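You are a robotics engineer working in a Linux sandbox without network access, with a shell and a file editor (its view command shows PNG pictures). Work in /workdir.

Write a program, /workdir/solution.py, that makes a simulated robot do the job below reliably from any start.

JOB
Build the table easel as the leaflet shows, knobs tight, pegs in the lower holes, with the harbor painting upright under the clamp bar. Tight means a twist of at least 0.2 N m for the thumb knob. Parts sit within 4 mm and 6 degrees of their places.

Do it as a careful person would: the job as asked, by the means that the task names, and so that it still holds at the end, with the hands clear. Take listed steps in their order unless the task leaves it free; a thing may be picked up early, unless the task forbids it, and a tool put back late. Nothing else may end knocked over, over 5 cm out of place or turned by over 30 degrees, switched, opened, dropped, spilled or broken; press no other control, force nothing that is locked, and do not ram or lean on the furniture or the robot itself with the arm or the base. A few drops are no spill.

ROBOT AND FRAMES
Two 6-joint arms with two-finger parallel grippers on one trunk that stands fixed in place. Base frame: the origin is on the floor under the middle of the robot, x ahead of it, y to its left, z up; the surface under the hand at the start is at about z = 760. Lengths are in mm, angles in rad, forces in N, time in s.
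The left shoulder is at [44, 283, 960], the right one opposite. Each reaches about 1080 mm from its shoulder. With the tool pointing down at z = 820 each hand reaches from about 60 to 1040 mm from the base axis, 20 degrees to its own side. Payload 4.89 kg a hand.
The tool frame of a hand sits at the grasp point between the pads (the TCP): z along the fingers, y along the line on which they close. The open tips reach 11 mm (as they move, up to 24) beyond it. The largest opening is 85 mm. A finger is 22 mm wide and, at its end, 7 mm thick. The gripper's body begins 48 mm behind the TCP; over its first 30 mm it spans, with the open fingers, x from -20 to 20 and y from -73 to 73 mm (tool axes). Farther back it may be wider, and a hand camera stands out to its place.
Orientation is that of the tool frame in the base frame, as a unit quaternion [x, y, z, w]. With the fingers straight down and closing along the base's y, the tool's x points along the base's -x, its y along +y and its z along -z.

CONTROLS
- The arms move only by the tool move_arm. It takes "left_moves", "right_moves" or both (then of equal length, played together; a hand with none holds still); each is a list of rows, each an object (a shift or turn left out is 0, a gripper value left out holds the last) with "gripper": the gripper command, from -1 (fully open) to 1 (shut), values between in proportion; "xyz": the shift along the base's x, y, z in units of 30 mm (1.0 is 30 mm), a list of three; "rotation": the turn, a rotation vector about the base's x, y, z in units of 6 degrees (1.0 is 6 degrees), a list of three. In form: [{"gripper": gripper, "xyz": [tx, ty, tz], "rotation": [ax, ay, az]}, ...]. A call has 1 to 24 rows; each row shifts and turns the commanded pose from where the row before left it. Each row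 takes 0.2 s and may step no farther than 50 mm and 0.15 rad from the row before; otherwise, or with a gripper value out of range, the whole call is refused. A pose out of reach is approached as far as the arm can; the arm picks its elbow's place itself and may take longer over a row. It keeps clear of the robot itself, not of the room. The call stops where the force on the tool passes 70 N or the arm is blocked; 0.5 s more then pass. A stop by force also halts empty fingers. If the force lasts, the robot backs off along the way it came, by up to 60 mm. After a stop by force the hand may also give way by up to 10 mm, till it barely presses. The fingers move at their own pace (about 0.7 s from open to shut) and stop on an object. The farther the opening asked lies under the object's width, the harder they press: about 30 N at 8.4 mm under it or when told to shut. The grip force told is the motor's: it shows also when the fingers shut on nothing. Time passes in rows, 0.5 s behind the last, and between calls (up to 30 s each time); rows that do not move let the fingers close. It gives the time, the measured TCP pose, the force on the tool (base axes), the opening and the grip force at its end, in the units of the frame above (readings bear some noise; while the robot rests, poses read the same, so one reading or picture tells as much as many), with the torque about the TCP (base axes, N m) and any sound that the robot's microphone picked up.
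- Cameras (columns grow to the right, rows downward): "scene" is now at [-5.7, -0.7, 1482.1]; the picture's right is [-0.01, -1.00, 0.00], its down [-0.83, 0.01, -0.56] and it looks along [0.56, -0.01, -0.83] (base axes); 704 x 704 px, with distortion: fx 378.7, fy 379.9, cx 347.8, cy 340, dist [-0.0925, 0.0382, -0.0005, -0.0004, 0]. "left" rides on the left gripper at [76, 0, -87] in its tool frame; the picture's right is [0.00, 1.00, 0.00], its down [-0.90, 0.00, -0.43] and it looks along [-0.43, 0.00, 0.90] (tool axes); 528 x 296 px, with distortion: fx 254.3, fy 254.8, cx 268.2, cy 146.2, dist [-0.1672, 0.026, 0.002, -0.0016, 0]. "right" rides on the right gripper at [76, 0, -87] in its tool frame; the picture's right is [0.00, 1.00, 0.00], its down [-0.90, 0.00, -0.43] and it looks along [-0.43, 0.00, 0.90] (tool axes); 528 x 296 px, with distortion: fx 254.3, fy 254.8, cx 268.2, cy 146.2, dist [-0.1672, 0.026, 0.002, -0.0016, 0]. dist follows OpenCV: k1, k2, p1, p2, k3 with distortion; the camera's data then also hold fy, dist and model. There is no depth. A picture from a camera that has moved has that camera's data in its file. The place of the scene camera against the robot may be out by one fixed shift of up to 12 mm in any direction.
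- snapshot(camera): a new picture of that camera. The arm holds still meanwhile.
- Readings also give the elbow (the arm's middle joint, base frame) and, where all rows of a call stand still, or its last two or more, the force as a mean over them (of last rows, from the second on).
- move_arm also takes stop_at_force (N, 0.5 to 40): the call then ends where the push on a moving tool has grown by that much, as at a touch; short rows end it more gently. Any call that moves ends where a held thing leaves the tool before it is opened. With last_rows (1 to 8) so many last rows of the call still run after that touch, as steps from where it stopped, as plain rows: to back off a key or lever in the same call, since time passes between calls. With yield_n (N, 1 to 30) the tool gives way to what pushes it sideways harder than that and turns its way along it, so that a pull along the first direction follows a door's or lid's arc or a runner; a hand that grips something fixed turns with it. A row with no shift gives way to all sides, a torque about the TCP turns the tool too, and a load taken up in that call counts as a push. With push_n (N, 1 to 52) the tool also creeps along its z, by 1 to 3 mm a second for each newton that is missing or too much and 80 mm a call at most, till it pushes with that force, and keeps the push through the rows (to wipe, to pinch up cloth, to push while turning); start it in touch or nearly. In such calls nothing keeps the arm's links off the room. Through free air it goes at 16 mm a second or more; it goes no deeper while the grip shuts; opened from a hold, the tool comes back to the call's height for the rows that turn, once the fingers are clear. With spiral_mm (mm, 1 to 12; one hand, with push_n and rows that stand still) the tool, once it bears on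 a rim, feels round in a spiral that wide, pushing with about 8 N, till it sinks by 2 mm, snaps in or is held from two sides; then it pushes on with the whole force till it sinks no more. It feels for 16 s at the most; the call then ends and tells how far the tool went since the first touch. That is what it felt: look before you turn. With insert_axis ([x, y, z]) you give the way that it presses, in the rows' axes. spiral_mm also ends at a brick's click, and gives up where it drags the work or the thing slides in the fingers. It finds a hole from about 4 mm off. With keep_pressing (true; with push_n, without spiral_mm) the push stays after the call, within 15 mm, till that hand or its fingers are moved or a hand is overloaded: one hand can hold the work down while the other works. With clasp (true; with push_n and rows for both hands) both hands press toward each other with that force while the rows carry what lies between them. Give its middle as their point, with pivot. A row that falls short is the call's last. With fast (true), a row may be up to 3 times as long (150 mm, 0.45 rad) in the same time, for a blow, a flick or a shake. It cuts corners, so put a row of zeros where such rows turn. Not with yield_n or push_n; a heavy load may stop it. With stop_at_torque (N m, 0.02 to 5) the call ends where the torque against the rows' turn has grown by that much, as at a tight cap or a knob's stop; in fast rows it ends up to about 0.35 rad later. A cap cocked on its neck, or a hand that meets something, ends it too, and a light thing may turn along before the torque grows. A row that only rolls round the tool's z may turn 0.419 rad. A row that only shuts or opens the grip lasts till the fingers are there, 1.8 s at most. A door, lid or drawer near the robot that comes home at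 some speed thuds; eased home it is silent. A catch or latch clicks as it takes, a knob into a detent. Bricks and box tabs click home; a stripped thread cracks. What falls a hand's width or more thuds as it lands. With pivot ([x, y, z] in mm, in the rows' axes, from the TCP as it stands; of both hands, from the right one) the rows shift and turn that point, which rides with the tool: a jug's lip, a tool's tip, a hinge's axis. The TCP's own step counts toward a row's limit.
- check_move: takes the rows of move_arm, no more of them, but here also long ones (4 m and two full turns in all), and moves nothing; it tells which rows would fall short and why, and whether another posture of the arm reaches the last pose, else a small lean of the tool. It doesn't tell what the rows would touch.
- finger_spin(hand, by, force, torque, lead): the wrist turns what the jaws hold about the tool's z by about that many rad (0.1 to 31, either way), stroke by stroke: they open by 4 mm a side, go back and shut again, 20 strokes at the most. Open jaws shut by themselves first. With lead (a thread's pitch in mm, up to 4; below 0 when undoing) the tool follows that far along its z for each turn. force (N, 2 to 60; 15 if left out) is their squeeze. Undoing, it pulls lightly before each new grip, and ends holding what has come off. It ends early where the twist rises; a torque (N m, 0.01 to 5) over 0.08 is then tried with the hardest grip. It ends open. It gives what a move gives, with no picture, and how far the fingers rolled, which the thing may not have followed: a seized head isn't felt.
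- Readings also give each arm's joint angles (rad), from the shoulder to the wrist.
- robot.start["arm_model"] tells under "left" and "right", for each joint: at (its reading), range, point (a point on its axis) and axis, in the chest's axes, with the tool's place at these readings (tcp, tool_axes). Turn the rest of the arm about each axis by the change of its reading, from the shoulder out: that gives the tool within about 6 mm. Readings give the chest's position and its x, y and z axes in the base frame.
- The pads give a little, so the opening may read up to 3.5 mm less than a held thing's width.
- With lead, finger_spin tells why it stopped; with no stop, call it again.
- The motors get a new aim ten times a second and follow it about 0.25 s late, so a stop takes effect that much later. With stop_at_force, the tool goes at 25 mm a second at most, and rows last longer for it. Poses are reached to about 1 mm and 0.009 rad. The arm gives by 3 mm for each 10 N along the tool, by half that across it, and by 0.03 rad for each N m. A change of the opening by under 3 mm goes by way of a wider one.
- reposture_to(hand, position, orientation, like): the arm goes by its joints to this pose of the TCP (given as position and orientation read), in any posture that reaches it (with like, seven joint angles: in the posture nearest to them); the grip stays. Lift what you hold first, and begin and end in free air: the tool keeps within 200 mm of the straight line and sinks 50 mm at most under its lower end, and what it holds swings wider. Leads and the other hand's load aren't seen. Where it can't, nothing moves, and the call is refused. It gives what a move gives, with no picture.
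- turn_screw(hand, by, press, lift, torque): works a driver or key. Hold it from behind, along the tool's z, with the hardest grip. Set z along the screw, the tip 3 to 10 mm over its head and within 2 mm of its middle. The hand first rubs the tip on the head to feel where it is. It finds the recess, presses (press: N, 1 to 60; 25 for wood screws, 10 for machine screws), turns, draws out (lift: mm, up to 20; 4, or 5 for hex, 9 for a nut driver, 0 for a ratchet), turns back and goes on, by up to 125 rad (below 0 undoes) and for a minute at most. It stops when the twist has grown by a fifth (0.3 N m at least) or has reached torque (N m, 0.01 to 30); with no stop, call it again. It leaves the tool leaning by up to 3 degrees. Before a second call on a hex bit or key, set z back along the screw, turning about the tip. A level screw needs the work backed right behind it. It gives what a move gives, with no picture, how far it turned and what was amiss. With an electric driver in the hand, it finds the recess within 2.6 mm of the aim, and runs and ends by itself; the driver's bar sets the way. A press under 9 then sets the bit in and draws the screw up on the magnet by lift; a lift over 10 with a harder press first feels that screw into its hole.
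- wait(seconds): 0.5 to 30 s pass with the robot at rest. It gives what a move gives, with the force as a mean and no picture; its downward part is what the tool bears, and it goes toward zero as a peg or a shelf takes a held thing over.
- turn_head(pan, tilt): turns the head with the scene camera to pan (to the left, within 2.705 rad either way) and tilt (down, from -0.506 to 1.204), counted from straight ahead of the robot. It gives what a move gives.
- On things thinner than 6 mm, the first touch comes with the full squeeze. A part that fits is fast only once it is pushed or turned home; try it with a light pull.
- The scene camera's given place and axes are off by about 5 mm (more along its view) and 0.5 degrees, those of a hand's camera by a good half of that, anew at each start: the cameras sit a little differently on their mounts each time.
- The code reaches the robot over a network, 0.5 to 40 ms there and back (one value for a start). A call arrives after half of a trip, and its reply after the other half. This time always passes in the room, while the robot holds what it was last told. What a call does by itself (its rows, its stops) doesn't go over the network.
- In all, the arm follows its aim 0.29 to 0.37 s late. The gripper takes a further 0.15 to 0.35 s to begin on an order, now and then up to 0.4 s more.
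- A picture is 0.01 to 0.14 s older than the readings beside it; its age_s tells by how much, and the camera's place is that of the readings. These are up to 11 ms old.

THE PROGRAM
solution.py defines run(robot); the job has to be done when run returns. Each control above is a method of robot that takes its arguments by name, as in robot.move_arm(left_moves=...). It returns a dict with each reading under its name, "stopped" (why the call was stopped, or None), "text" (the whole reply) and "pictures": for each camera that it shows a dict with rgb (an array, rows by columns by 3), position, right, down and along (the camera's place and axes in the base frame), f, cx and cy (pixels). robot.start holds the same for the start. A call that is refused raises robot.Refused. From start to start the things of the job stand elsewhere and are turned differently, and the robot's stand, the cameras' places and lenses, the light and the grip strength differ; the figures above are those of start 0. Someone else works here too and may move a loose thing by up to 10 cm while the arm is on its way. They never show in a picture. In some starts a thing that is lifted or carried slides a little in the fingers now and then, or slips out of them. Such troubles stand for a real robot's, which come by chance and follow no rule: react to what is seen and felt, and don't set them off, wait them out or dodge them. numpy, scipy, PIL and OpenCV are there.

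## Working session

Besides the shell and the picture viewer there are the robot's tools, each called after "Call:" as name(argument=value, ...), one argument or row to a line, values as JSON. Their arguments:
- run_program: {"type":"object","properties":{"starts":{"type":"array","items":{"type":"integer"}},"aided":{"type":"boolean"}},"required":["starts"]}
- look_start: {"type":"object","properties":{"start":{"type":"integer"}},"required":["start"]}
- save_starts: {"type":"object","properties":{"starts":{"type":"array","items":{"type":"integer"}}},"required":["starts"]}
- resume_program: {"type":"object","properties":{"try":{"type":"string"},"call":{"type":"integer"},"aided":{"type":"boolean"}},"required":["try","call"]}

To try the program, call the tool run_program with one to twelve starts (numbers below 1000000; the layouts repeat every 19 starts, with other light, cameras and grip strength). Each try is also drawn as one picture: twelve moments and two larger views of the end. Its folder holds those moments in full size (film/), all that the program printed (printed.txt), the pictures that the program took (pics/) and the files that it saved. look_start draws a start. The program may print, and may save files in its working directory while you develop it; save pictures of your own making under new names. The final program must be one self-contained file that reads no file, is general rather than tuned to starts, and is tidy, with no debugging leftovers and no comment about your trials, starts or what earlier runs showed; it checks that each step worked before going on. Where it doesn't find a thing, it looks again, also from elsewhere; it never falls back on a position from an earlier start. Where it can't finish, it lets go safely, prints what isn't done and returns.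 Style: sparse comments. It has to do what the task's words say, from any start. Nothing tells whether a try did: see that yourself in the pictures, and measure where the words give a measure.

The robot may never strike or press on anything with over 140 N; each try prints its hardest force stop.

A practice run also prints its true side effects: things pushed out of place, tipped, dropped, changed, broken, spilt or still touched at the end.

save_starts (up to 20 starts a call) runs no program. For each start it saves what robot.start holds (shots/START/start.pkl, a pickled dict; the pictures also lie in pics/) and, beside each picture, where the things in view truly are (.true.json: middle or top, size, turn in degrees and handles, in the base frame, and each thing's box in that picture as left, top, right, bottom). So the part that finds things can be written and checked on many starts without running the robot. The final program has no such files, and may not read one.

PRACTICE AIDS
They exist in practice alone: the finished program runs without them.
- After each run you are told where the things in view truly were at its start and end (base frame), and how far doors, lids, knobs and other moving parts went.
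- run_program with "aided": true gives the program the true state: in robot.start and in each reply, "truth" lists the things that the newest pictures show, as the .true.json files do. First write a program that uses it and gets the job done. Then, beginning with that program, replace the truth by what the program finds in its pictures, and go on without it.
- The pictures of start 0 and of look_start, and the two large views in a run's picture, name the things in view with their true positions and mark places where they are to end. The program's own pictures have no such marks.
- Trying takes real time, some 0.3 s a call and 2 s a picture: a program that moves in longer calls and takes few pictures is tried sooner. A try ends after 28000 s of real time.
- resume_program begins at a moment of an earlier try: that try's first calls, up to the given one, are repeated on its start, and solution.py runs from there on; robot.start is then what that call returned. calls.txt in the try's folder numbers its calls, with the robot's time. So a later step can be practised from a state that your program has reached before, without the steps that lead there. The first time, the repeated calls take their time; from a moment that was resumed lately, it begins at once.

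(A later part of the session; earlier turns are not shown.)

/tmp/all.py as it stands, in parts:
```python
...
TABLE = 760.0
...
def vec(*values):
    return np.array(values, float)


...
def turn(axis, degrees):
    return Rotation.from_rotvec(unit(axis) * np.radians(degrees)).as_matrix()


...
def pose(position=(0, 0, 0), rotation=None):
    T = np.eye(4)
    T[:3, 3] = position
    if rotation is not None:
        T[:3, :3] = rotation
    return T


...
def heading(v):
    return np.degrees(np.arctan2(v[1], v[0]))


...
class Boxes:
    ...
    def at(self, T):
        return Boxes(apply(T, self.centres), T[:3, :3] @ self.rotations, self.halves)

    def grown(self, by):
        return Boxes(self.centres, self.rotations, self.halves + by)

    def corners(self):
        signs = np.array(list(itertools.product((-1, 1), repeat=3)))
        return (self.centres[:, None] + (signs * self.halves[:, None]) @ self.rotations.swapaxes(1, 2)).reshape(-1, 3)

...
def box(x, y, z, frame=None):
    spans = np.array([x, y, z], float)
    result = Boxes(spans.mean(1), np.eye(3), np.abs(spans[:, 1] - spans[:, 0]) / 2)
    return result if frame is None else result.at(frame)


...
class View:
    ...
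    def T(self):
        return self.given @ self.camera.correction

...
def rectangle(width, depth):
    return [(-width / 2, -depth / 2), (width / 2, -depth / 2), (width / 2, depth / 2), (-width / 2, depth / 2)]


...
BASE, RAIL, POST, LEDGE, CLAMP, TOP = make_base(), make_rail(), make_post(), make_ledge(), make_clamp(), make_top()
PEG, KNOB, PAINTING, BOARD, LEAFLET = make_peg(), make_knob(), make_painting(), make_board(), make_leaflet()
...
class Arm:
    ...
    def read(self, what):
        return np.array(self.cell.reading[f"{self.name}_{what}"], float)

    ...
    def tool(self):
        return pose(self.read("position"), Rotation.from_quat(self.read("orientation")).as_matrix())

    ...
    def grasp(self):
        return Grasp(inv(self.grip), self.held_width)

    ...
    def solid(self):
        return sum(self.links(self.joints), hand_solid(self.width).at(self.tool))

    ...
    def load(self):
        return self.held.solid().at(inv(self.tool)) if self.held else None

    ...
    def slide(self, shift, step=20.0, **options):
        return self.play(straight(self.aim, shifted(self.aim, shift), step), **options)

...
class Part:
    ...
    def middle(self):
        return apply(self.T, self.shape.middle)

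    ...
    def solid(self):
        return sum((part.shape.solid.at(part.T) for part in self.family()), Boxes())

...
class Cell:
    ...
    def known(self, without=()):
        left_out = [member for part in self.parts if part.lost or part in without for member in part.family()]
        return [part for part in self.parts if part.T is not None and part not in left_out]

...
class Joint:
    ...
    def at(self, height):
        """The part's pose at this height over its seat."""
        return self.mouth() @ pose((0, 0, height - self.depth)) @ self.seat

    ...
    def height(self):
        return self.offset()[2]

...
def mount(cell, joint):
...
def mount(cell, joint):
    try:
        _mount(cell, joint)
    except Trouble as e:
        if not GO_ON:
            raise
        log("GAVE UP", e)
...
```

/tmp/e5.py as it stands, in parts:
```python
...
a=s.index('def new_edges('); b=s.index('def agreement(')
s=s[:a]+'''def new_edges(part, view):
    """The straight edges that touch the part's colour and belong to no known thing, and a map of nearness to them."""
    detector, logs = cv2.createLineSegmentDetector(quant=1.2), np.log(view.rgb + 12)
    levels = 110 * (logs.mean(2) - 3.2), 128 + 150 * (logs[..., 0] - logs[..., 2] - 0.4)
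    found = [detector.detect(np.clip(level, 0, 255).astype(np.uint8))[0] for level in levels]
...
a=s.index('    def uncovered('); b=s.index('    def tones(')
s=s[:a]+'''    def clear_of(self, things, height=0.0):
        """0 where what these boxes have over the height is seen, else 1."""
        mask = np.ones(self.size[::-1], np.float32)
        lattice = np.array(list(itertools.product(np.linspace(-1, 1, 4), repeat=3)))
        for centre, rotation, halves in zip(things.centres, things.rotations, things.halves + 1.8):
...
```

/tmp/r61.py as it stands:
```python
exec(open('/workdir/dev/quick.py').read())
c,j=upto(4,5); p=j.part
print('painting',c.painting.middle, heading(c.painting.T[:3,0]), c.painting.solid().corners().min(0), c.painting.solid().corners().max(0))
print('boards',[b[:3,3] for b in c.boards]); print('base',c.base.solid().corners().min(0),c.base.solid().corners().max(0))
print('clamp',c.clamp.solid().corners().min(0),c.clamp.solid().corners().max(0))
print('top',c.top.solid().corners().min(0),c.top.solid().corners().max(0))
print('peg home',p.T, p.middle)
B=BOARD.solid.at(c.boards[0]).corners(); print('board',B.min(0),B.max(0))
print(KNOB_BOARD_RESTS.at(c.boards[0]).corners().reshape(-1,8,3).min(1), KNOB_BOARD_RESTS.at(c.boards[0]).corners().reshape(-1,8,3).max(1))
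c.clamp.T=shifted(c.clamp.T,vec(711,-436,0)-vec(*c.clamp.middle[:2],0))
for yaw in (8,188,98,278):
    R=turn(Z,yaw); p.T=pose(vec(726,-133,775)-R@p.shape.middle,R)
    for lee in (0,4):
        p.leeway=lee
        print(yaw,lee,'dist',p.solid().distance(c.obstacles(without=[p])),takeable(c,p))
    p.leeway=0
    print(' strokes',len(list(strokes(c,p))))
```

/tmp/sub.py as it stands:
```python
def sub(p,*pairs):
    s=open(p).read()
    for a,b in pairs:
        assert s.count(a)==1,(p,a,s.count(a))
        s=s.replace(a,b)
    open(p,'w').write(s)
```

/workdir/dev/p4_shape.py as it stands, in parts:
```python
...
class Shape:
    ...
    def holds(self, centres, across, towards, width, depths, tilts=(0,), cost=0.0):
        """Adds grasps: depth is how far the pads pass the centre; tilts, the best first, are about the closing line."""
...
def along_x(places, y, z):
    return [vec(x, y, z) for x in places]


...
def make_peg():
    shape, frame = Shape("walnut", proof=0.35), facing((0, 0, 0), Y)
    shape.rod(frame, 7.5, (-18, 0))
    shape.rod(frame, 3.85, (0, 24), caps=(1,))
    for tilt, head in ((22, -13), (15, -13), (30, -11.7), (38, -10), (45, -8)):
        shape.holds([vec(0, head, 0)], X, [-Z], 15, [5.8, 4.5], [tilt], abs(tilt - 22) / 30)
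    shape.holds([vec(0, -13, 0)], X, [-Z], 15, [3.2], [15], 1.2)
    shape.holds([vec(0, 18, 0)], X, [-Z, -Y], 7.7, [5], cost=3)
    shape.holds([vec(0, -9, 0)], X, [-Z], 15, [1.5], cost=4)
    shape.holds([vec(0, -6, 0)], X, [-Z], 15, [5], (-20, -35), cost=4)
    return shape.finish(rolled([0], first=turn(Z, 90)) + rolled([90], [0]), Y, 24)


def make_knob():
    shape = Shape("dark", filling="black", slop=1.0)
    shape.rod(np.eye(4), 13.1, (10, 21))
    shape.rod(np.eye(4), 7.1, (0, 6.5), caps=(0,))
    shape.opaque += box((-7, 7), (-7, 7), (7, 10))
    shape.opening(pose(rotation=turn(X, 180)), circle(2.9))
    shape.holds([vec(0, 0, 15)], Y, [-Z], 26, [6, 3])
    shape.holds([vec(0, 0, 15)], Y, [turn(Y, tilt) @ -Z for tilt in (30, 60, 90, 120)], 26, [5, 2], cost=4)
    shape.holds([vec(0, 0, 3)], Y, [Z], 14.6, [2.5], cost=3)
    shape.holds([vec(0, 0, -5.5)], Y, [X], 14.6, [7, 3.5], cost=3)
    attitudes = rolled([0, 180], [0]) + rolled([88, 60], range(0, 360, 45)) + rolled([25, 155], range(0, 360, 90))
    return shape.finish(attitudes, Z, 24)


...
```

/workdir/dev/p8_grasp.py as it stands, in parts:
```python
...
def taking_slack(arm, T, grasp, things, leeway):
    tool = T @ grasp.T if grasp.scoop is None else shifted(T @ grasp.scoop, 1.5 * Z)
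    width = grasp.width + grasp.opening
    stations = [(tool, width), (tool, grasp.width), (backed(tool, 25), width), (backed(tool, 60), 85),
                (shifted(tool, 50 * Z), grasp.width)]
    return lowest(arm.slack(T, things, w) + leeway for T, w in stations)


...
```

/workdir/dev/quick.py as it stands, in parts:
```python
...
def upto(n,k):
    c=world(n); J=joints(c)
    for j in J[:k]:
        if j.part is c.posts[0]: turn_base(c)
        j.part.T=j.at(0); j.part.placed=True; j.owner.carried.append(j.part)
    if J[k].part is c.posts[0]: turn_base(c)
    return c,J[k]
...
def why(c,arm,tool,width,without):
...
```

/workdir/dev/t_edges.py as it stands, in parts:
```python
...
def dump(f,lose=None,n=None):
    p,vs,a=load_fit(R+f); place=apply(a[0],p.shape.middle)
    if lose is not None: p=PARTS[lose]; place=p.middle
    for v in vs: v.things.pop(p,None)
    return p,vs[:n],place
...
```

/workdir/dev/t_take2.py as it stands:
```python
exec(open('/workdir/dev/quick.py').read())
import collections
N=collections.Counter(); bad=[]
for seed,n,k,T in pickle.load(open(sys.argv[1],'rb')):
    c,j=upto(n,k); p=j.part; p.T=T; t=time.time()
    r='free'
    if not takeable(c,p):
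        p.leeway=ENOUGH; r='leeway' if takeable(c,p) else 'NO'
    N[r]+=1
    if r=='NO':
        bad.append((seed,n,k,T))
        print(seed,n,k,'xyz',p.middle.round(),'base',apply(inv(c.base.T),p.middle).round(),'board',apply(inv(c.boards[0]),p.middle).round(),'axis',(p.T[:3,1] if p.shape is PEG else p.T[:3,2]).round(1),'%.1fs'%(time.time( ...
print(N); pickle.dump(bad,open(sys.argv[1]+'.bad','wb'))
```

```bash
cd /workdir; cat > dev/t_paths.py <<'E'
# records, per layout and step, the held part's poses row by row (dry run)
exec(open('/workdir/dev/quick.py').read())
_play=Arm.play; REC=[]
def play(a,poses,**k):
    if a.held: REC.extend(T@a.grip for T in poses)
    return _play(a,poses,**k)
Arm.play=play
def enter(j,a): return True
def drive(j,a):
    n=len(REC); a.slide(-j.mouth()[:3,2]*j.height(),3.); del REC[n:]; return True
def stat(c,p):
    return sum((q.shape.solid.at(q.T) for q in c.known([p])),c.fixtures+LEAFLET.solid.grown(1).at(c.leaflet.T))
out={}
for n in eval(sys.argv[2]) or list(W):
  for k in eval(sys.argv[1]):
    c,j=upto(n,k); REC.clear(); S=stat(c,j.part)
    try: mount(c,j)
    except Exception as e: print(n,k,e)
    out[n,k]=(list(REC),(S.centres,S.rotations,S.halves),c.leaflet.T)
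pickle.dump(out,open(sys.argv[3],'wb'))
E
cat > dev/t_fall.py <<'E'
# drops parts from recorded carry poses in a home-made rigid-body model
exec(open('/workdir/dev/quick.py').read())
import mujoco, collections
def q(R): x,y,z,w=Rotation.from_matrix(R).as_quat(); return '%f %f %f %f'%(w,x,y,z)
def f3(v): return '%f %f %f'%tuple(np.array(v)/1000)
def boxes(C,R,H): return ''.join('<geom type="box" pos="%s" quat="%s" size="%s"/>'%(f3(c),q(r),f3(h)) for c,r,h in zip(C,R,H))
def cyl(a,b,r): return '<geom type="cylinder" fromto="%s %s" size="%f"/>'%(f3(a),f3(b),r/1000)
SH=[RAIL,KNOB,KNOB,POST,POST,PEG,PEG,LEDGE,PAINTING,CLAMP,TOP]
def model(shape,S,L,roll):
    t=box((-760,760),(-320,420),(-60,0),pose(vec(*L[:2,3],TABLE),turn(Z,heading(L[:3,0]))))
    g=(cyl((0,-18,0),(0,0,0),7.5)+cyl((0,0,0),(0,24,0),3.85) if shape is PEG else cyl((0,0,10),(0,0,21),13.1)+cyl((0,0,0),(0,0,10),7.1) if shape is KNOB
       else boxes(shape.solid.centres,shape.solid.rotations,shape.solid.halves))
    return mujoco.MjModel.from_xml_string('<mujoco><option timestep="0.001" cone="elliptic"/><default><geom condim="6" friction="0.5 0.001 %f" solref="0.004 0.8" density="650"/></default><worldbody>%s%s<body><freejoint/>%s</body></worldbody></mujoco>'%(roll,boxes(*S),boxes(t.centres,t.rotations,t.halves),g))
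def fall(m,T,v,rng):
    d=mujoco.MjData(m); d.qpos[:3]=T[:3,3]/1000; d.qpos[3:]=[float(x) for x in q(T[:3,:3]).split()]
    d.qvel[:3]=v/1000+rng.normal(0,0.03,3); d.qvel[3:]=rng.normal(0,2,3)
    for i in range(60):
        mujoco.mj_step(m,d,100)
        if d.qpos[2]<0.6: return None
        if i>4 and np.abs(d.qvel[:3]).max()<1e-3 and np.abs(d.qvel[3:]).max()<0.05: break
    w,x,y,z=d.qpos[3:]
    return pose(d.qpos[:3]*1000,Rotation.from_quat([x,y,z,w]).as_matrix())
if sys.argv[0].endswith('t_fall.py'):
    P=pickle.load(open(sys.argv[1],'rb')); per=int(sys.argv[2]); rng=np.random.default_rng(1); out=[]; N=collections.Counter(); F=collections.Counter()
    for (n,k),(rec,S,L) in P.items():
        for roll in (2e-5,1e-4):
            m=model(SH[k],S,L,roll)
            for _ in range(per):
                i=rng.integers(4,len(rec)-1); T=fall(m,rec[i],5*(rec[i+1]-rec[i])[:3,3],rng); N[k,roll]+=1
                if T is None: F[k,roll]+=1
                else: out.append((len(out),n,k,T))
    print({k:'%d/%d'%(F[k],N[k]) for k in N}); pickle.dump(out,open(sys.argv[3],'wb'))
E
python - <<'E'
import pickle; print(list(pickle.load(open('/workdir/dev/worlds.pkl','rb'))))
E
export OMP_NUM_THREADS=1
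(time python dev/t_paths.py '[5,6]' '[]' /tmp/p_peg.pkl; time python dev/t_fall.py /tmp/p_peg.pkl 6 /tmp/f_peg.pkl) 2>&1 | grep -v '^$' | tail -12 > /tmp/o1 &
(time python dev/t_paths.py '[1,2]' '[]' /tmp/p_knob.pkl; time python dev/t_fall.py /tmp/p_knob.pkl 4 /tmp/f_knob.pkl) 2>&1 | grep -v '^$'| tail -14 > /tmp/o2; wait; cat /tmp/o1 /tmp/o2
```

```text
[1, 4, 6, 7, 11, 12, 13, 14, 16, 17, 18, 0, 2, 3, 5, 8, 9, 10, 15]
real	2m45.097s
user	2m20.112s
sys	0m0.460s
{(5, 2e-05): '8/114', (5, 0.0001): '2/114', (6, 2e-05): '5/114', (6, 0.0001): '2/114'}
real	0m40.108s
user	0m26.379s
sys	0m0.126s
   handover knob [662. 387. 962.]
   set down knob [789. -11. 835.]
   handover knob [ 661.  208. 1032.]
   handover knob [ 723. -272.  940.]
   set down knob [797.   8. 835.]
real	3m25.634s
user	2m42.904s
sys	0m0.799s
{(1, 2e-05): '6/76', (1, 0.0001): '6/76', (2, 2e-05): '2/76', (2, 0.0001): '1/76'}
real	0m18.382s
user	0m14.365s
sys	0m0.124s
```

```bash
cd /workdir; export OMP_NUM_THREADS=1
python - <<'E'
import pickle
for n in ('peg','knob'):
    a=pickle.load(open(f'/tmp/f_{n}.pkl','rb')); pickle.dump(a[::3],open(f'/tmp/g_{n}.pkl','wb'))
E
python dev/t_take2.py /tmp/g_peg.pkl > /tmp/o1 & (python dev/t_take2.py /tmp/g_knob.pkl > /tmp/o2; nohup python dev/t_paths.py '[0,3,4,7,8,9,10]' '[0,1,4,7,11,12,14,16,17,18]' /tmp/p_rest.pkl > /tmp/o3 2>&1 &) ; wait; cat /tmp/o1 /tmp/o2
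```

```text
0 1 5 xyz [681. -80. 767.] base [137. -24. -16.] board [-170.  -46.    7.] axis [ 1.   0.2 -0. ] 6.7s
6 1 5 xyz [646. -98. 767.] base [156. -59. -17.] board [-152.  -81.    7.] axis [ 0.9 -0.4 -0. ] 8.8s
15 1 6 xyz [ 663. -217.  775.] base [274. -41.  -9.] board [-33. -64.  15.] axis [ 0.2  1.  -0. ] 8.5s
30 4 5 xyz [676. -95. 767.] base [151. -52. -11.] board [-153.  -51.    7.] axis [ 0.9 -0.5 -0. ] 9.5s
39 4 6 xyz [706.  62. 787.] base [ -8. -27.   7.] board [-311.  -20.   27.] axis [ 0.1 -1.  -0. ] 9.2s
48 6 5 xyz [659. -41. 767.] base [141. -47. -12.] board [-157.  -20.    7.] axis [ 1.  0. -0.] 9.8s
51 6 5 xyz [664. -39. 767.] base [139. -42. -12.] board [-159.  -15.    7.] axis [ 1.   0.1 -0. ] 7.4s
72 7 5 xyz [ 669. -276.  775.] base [327. -38.  -7.] board [ 28. -60.  15.] axis [ 1.   0.1 -0. ] 6.2s
78 7 5 xyz [671. -89. 767.] base [140. -36. -15.] board [-159.  -57.    7.] axis [ 1.   0.1 -0. ] 6.3s
81 7 6 xyz [672. -89. 767.] base [140. -35. -15.] board [-159.  -56.    7.] axis [ 1.  0. -0.] 6.7s
84 7 6 xyz [682. -87. 767.] base [138. -25. -15.] board [-161.  -46.    7.] axis [ 1. -0. -0.] 5.1s
96 11 5 xyz [636. -87. 767.] base [137. -68. -12.] board [-162.  -42.    7.] axis [ 1.   0.1 -0. ] 9.4s
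108 11 6 xyz [623. 216. 767.] base [-165.  -82.  -12.] board [-465.  -55.    7.] axis [ 1. -0. -0.] 7.9s
117 12 5 xyz [692. 140. 767.] base [-143.  -52.  -13.] board [-440.  -36.    7.] axis [ 1.  -0.  -0.1] 6.4s
141 13 5 xyz [ 662. -278.  775.] base [372. -67.  -3.] board [ 79. -66.  15.] axis [ 1.   0.1 -0. ] 4.9s
186 16 5 xyz [ 667. -384.  775.] base [393. -89.  -4.] board [ 84. -62.  15.] axis [ 1.   0.1 -0. ] 9.8s
198 16 6 xyz [ 682. -129.  767.] base [138. -70. -12.] board [-171.  -46.    7.] axis [ 1.  0. -0.] 4.0s
201 16 6 xyz [ 684. -136.  767.] base [145. -68. -12.] board [-164.  -44.    7.] axis [ 1.   0.1 -0. ] 4.6s
210 17 5 xyz [ 701. -153.  775.] base [218. -52.  -3.] board [-97. -27.  15.] axis [ 1.  -0.1 -0. ] 4.1s
225 17 6 xyz [678. -74. 767.] base [139. -74. -11.] board [-176.  -49.    7.] axis [ 1.  0. -0.] 4.2s
264 0 5 xyz [ 621. -326.  775.] base [314. -89.  -4.] board [ 26. -57.  15.] axis [ 1.  -0.1 -0. ] 7.5s
267 0 6 xyz [ 626. -149.  767.] base [140. -57. -12.] board [-151.  -52.    7.] axis [ 1.   0.2 -0. ] 10.0s
273 0 6 xyz [ 633. -337.  775.] base [327. -79.  -4.] board [ 37. -45.  15.] axis [ 0.9 -0.4 -0. ] 7.8s
291 2 6 xyz [ 679. -288.  775.] base [338. -76.  -4.] board [ 38. -49.  15.] axis [ 1. -0. -0.] 9.2s
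300 3 5 xyz [ 613. -331.  775.] base [344. -54.  -4.] board [ 31. -65.  15.] axis [ 1.   0.3 -0. ] 8.6s
312 3 6 xyz [ 617. -329.  775.] base [342. -50.  -4.] board [ 29. -61.  15.] axis [ 1. -0. -0.] 6.9s
315 3 6 xyz [ 605. -150.  767.] base [163. -62. -12.] board [-150.  -73.    7.] axis [ 1.  -0.3 -0. ] 7.0s
318 3 6 xyz [640.  95. 787.] base [-82. -27.   7.] board [-395.  -38.   27.] axis [ 0.2  1.  -0. ] 9.1s
333 5 5 xyz [ 682. -287.  775.] base [329. -26.  -4.] board [ 35. -39.  15.] axis [ 0.9 -0.3 -0. ] 6.6s
342 5 6 xyz [ 623. -108.  773.] base [152. -88.  -6.] board [-141. -104.   13.] axis [-0.7  0.5 -0.5] 4.8s
366 8 6 xyz [ 693. -235.  775.] base [338. -64.  -4.] board [ 35. -35.  15.] axis [ 1.  -0.3 -0. ] 7.4s
372 9 5 xyz [ 683. -289.  775.] base [354. -20.  -4.] board [ 39. -45.  15.] axis [ 1.  -0.1 -0. ] 6.5s
408 10 6 xyz [ 589. -232.  775.] base [333. -66.  -4.] board [ 32. -39.  15.] axis [ 1.  -0.1 -0. ] 9.3s
423 15 5 xyz [ 665. -282.  775.] base [333. -41.  -6.] board [ 32. -63.  15.] axis [ 1.   0.1 -0. ] 5.9s
429 15 6 xyz [ 668. -275.  775.] base [326. -37.  -6.] board [ 25. -60.  15.] axis [ 1.  -0.1 -0. ] 5.5s
435 15 6 xyz [ 661. -281.  775.] base [332. -44.  -6.] board [ 31. -67.  15.] axis [ 1.  -0.1 -0. ] 5.7s
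Counter({'free': 105, 'NO': 36, 'leeway': 6})
72 11 2 xyz [765. -93. 771.] base [143.  60.  -8.] board [-156.   87.   11.] axis [-0.6 -0.6  0.5] 7.4s
81 12 1 xyz [ 689. -147.  773.] base [144. -57.  -7.] board [-152.  -39.   13.] axis [0. 1. 0.] 6.3s
90 12 2 xyz [ 759. -145.  771.] base [142.  13.  -9.] board [-155.   31.   11.] axis [ 0.7 -0.5  0.5] 7.3s
96 13 1 xyz [770.  14. 793.] base [76. 33. 13.] board [-212.   43.   33.] axis [0.2 1.  0. ] 5.7s
153 18 1 xyz [ 599. -385.  781.] base [-316.  104.    1.] board [ 35. -78.  21.] axis [0.6 0.8 0. ] 9.1s
156 18 1 xyz [ 599. -348.  780.] base [-279.   99.   -0.] board [ -3. -78.  20.] axis [-0.7 -0.4  0.6] 7.8s
159 18 1 xyz [ 604. -265.  779.] base [-198.   84.   -1.] board [-86. -74.  19.] axis [-0.6  0.6  0.5] 9.9s
168 0 1 xyz [703. -66. 796.] base [70. 33. 16.] board [-234.   25.   36.] axis [-0.6 -0.1 -0.8] 6.1s
180 0 2 xyz [910. 513. 773.] base [-470.  327.   -6.] board [-813.  232.   13.] axis [ 1.  -0.3  0. ] 2.6s
228 5 2 xyz [ 747. -105.  777.] base [146.  36.  -2.] board [-149.   20.   17.] axis [-0.9  0.4 -0.4] 5.4s
Counter({'free': 85, 'NO': 10, 'leeway': 2})
```

```bash
cd /workdir; export OMP_NUM_THREADS=1
python - <<'E'
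exec(open('dev/sub.py').read())
sub('dev/p4_shape.py',
('''    shape.holds([vec(0, -6, 0)], X, [-Z], 15, [5], (-20, -35), cost=4)
''','''    shape.holds([vec(0, -6, 0)], X, [-Z], 15, [5], (-20, -35), cost=4)
    shape.holds([vec(0, -21, 0), vec(0, 3, 0)], X, [-Z], 15, [5, 2], cost=4)
    shape.holds(along_x((0, -5, 5, -8, 8), 3, 0), Y, [-Z], 42, [4, 1.5], cost=4)
'''),
('''    shape.holds([vec(0, 0, -5.5)], Y, [X], 14.6, [7, 3.5], cost=3)
''','''    shape.holds([vec(0, 0, -5.5)], Y, [X], 14.6, [7, 3.5], cost=3)
    shape.holds([vec(0, 0, 6), vec(0, 0, 25)], Y, [X], 26, [4], (0, -30, 30), cost=5)
    shape.holds(along_x((0, -7, 7), 0, 10.5), Z, [Y], 21, [5], cost=5)
'''))
sub('dev/p8_grasp.py',
('''    width = grasp.width + grasp.opening
    stations = [(tool''','''    if tool[2, 2] > 0.35:
        return -100.0
    width = grasp.width + grasp.opening
    stations = [(tool'''))
E
cat dev/off.py | head -20
cp /tmp/g_peg.pkl.bad /tmp/b_peg.pkl; cp /tmp/g_knob.pkl.bad /tmp/b_knob.pkl; cp /tmp/s_peg.pkl.bad /tmp/b2_peg.pkl
python dev/t_take2.py /tmp/b_peg.pkl; python dev/t_take2.py /tmp/b_knob.pkl;  python /tmp/r61.py | tail -12; cat /tmp/o3
```

```text
import sys,glob,pickle,time,types
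sys.path.insert(0,'/workdir/dev')
src=''.join(open(f).read() for f in sorted(glob.glob('/workdir/dev/p[0-9]_*.py')))+open('/workdir/dev/x_dev.py').read()
open('/tmp/all.py','w').write(src)
exec(compile(src,'/tmp/all.py','exec'),globals())
from fake import Fake
def load(run,call):
    global STATE
    STATE=pickle.load(open(f'/workdir/runs/{run}/state_{call:04d}.pkl','rb'))
    f=Fake(int(run.split('start')[1])%19,globals()); f.start['arm_model']=STATE['model']
    f.start.update(STATE.get('reading',{})); f.r=dict(f.start)
    c=Cell(f); restore(c); return c
DRAW[0]=False

import json,os
def picture(f):
    d=json.load(open(f[:-4]+'.json')); d['rgb']=cv2.imread(f)[:,:,::-1].copy(); return d
PARTS=[Part(n,s) for n,s in [('base',BASE),('rail',RAIL),('ledge',LEDGE),('post',POST),('post',POST),('top',TOP),('clamp',CLAMP),('painting',PAINTING),('peg',PEG),('peg',PEG),('knob',KNOB),('knob',KNOB)]]
def load_fit(f):
    d=pickle.load(open(f,'rb')); run=os.path.dirname(f); vs=[]
0 1 5 xyz [681. -80. 767.] base [137. -24. -16.] board [-170.  -46.    7.] axis [ 1.   0.2 -0. ] 11.3s
6 1 5 xyz [646. -98. 767.] base [156. -59. -17.] board [-152.  -81.    7.] axis [ 0.9 -0.4 -0. ] 12.3s
15 1 6 xyz [ 663. -217.  775.] base [274. -41.  -9.] board [-33. -64.  15.] axis [ 0.2  1.  -0. ] 8.7s
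30 4 5 xyz [676. -95. 767.] base [151. -52. -11.] board [-153.  -51.    7.] axis [ 0.9 -0.5 -0. ] 9.6s
210 17 5 xyz [ 701. -153.  775.] base [218. -52.  -3.] board [-97. -27.  15.] axis [ 1.  -0.1 -0. ] 6.6s
264 0 5 xyz [ 621. -326.  775.] base [314. -89.  -4.] board [ 26. -57.  15.] axis [ 1.  -0.1 -0. ] 6.8s
267 0 6 xyz [ 626. -149.  767.] base [140. -57. -12.] board [-151.  -52.    7.] axis [ 1.   0.2 -0. ] 7.4s
300 3 5 xyz [ 613. -331.  775.] base [344. -54.  -4.] board [ 31. -65.  15.] axis [ 1.   0.3 -0. ] 7.5s
315 3 6 xyz [ 605. -150.  767.] base [163. -62. -12.] board [-150.  -73.    7.] axis [ 1.  -0.3 -0. ] 7.2s
318 3 6 xyz [640.  95. 787.] base [-82. -27.   7.] board [-395.  -38.   27.] axis [ 0.2  1.  -0. ] 9.7s
342 5 6 xyz [ 623. -108.  773.] base [152. -88.  -6.] board [-141. -104.   13.] axis [-0.7  0.5 -0.5] 11.9s
429 15 6 xyz [ 668. -275.  775.] base [326. -37.  -6.] board [ 25. -60.  15.] axis [ 1.  -0.1 -0. ] 6.1s
Counter({'free': 20, 'NO': 12, 'leeway': 4})
72 11 2 xyz [765. -93. 771.] base [143.  60.  -8.] board [-156.   87.   11.] axis [-0.6 -0.6  0.5] 5.5s
90 12 2 xyz [ 759. -145.  771.] base [142.  13.  -9.] board [-155.   31.   11.] axis [ 0.7 -0.5  0.5] 3.8s
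153 18 1 xyz [ 599. -385.  781.] base [-316.  104.    1.] board [ 35. -78.  21.] axis [0.6 0.8 0. ] 4.9s
156 18 1 xyz [ 599. -348.  780.] base [-279.   99.   -0.] board [ -3. -78.  20.] axis [-0.7 -0.4  0.6] 6.7s
168 0 1 xyz [703. -66. 796.] base [70. 33. 16.] board [-234.   25.   36.] axis [-0.6 -0.1 -0.8] 5.7s
180 0 2 xyz [910. 513. 773.] base [-470.  327.   -6.] board [-813.  232.   13.] axis [ 1.  -0.3  0. ] 2.7s
228 5 2 xyz [ 747. -105.  777.] base [146.  36.  -2.] board [-149.   20.   17.] axis [-0.9  0.4 -0.4] 6.7s
Counter({'NO': 7, 'free': 2, 'leeway': 1})
8 0 dist -1.3691691632218885 False
8 4 dist -1.3691691632218885 True
 strokes 0
188 0 dist -0.49999999999999795 True
188 4 dist -0.49999999999999795 True
 strokes 3
98 0 dist -1.9211527892328757 False
98 4 dist -1.9211527892328757 False
 strokes 0
278 0 dist -0.9853553085228572 True
278 4 dist -0.9853553085228572 True
 strokes 3
   handover painting [ 614. -241. 1015.]
   handover painting [ 688. -158.  912.]
   handover painting [670. 188. 902.]
   handover painting [671. 198. 903.]
   handover painting [ 614. -191. 1015.]
   handover painting [714. 188. 974.]
   handover top rail [ 685. -257.  937.]
   handover painting [ 675.  268. 1037.]
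   handover clamp bar [ 761. -248.  905.]
   handover painting [ 739. -193. 1012.]
   handover painting [670. 192. 900.]
   handover painting [ 693. -238. 1013.]
```

```bash
cd /workdir; export OMP_NUM_THREADS=1; cat > /tmp/why.py <<'E'
exec(open('/workdir/dev/quick.py').read())
import matplotlib; matplotlib.use('Agg'); import matplotlib.pyplot as plt
from scipy.spatial import ConvexHull
L=[x for f in sys.argv[1:] for x in pickle.load(open(f,'rb'))][:20]
fig,ax=plt.subplots(4,5,figsize=(16,13))
for (seed,n,k,T),A in zip(L,ax.flat):
    c,j=upto(n,k); p=j.part; p.T=T
    S=sum((q.shape.solid.at(q.T) for q in c.known([p])),c.fixtures)
    for B,col in ((S,None),(p.solid(),'r')):
        for cs in sorted(B.corners().reshape(-1,8,3),key=lambda cs:cs[:,2].max()):
            h=cs[ConvexHull(cs[:,:2]).vertices]; A.fill(-h[:,1],h[:,0],color=col or plt.cm.viridis((cs[:,2].max()-760)/50),ec='k',lw=.5)
    r=max(60,p.shape.size*.8)
    A.set_xlim(-p.middle[1]-r,-p.middle[1]+r); A.set_ylim(p.middle[0]-r,p.middle[0]+r); A.set_title('%d n%d k%d z%.0f'%(seed,n,k,p.middle[2])); A.set_aspect(1)
plt.tight_layout(); plt.savefig('/tmp/why.png',dpi=70)
E
python /tmp/why.py /tmp/b_peg.pkl.bad /tmp/b_knob.pkl.bad
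```

```text
Traceback (most recent call last):
  File "/tmp/why.py", line 2, in <module>
    import matplotlib; matplotlib.use('Agg'); import matplotlib.pyplot as plt
    ^^^^^^^^^^^^^^^^^
ModuleNotFoundError: No module named 'matplotlib'
```

View /tmp/why.png

```text
The path /tmp/why.png does not exist. Please provide a valid path.
```

```bash
cd /workdir; export OMP_NUM_THREADS=1; cat > dev/t_why.py <<'E'
exec(open('/workdir/dev/quick.py').read())
L=[x for f in sys.argv[1:] for x in pickle.load(open(f,'rb'))][:20]
N=240; out=np.full((4*N,5*N,3),255,np.uint8)
for i,(seed,n,k,T) in enumerate(L):
    c,j=upto(n,k); p=j.part; p.T=T; im=np.full((N,N,3),235,np.uint8); r=max(60,p.shape.size*.8)
    S=sum((q.shape.solid.at(q.T) for q in c.known([p])),c.fixtures)
    for B,col in ((S,None),(p.solid(),(0,0,255))):
        for cs in sorted(B.corners().reshape(-1,8,3),key=lambda cs:cs[:,2].max()):
            uv=(N/2-(cs[:,1::-1]-p.middle[1::-1])*N/2/r).astype(np.int32); h=cv2.convexHull(uv)
            g=cv2.applyColorMap(np.uint8([[np.clip((cs[:,2].max()-760)*5,0,255)]]),cv2.COLORMAP_VIRIDIS)[0,0].tolist()
            cv2.fillConvexPoly(im,h,col or g); cv2.polylines(im,[h],True,(0,0,0))
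    cv2.rectangle(im,(0,0),(N,16),(255,255,255),-1); cv2.putText(im,'%d n%d k%d z%.0f'%(seed,n,k,p.middle[2]),(3,12),0,.45,(0,0,0)); im[:,-2:]=255
    out[i//5*N:i//5*N+N,i%5*N:i%5*N+N]=im
cv2.imwrite('/tmp/why.png',out[:(len(L)+4)//5*N])
E
python dev/t_why.py /tmp/b_peg.pkl.bad /tmp/b_knob.pkl.bad
```

```text
(no output)
```

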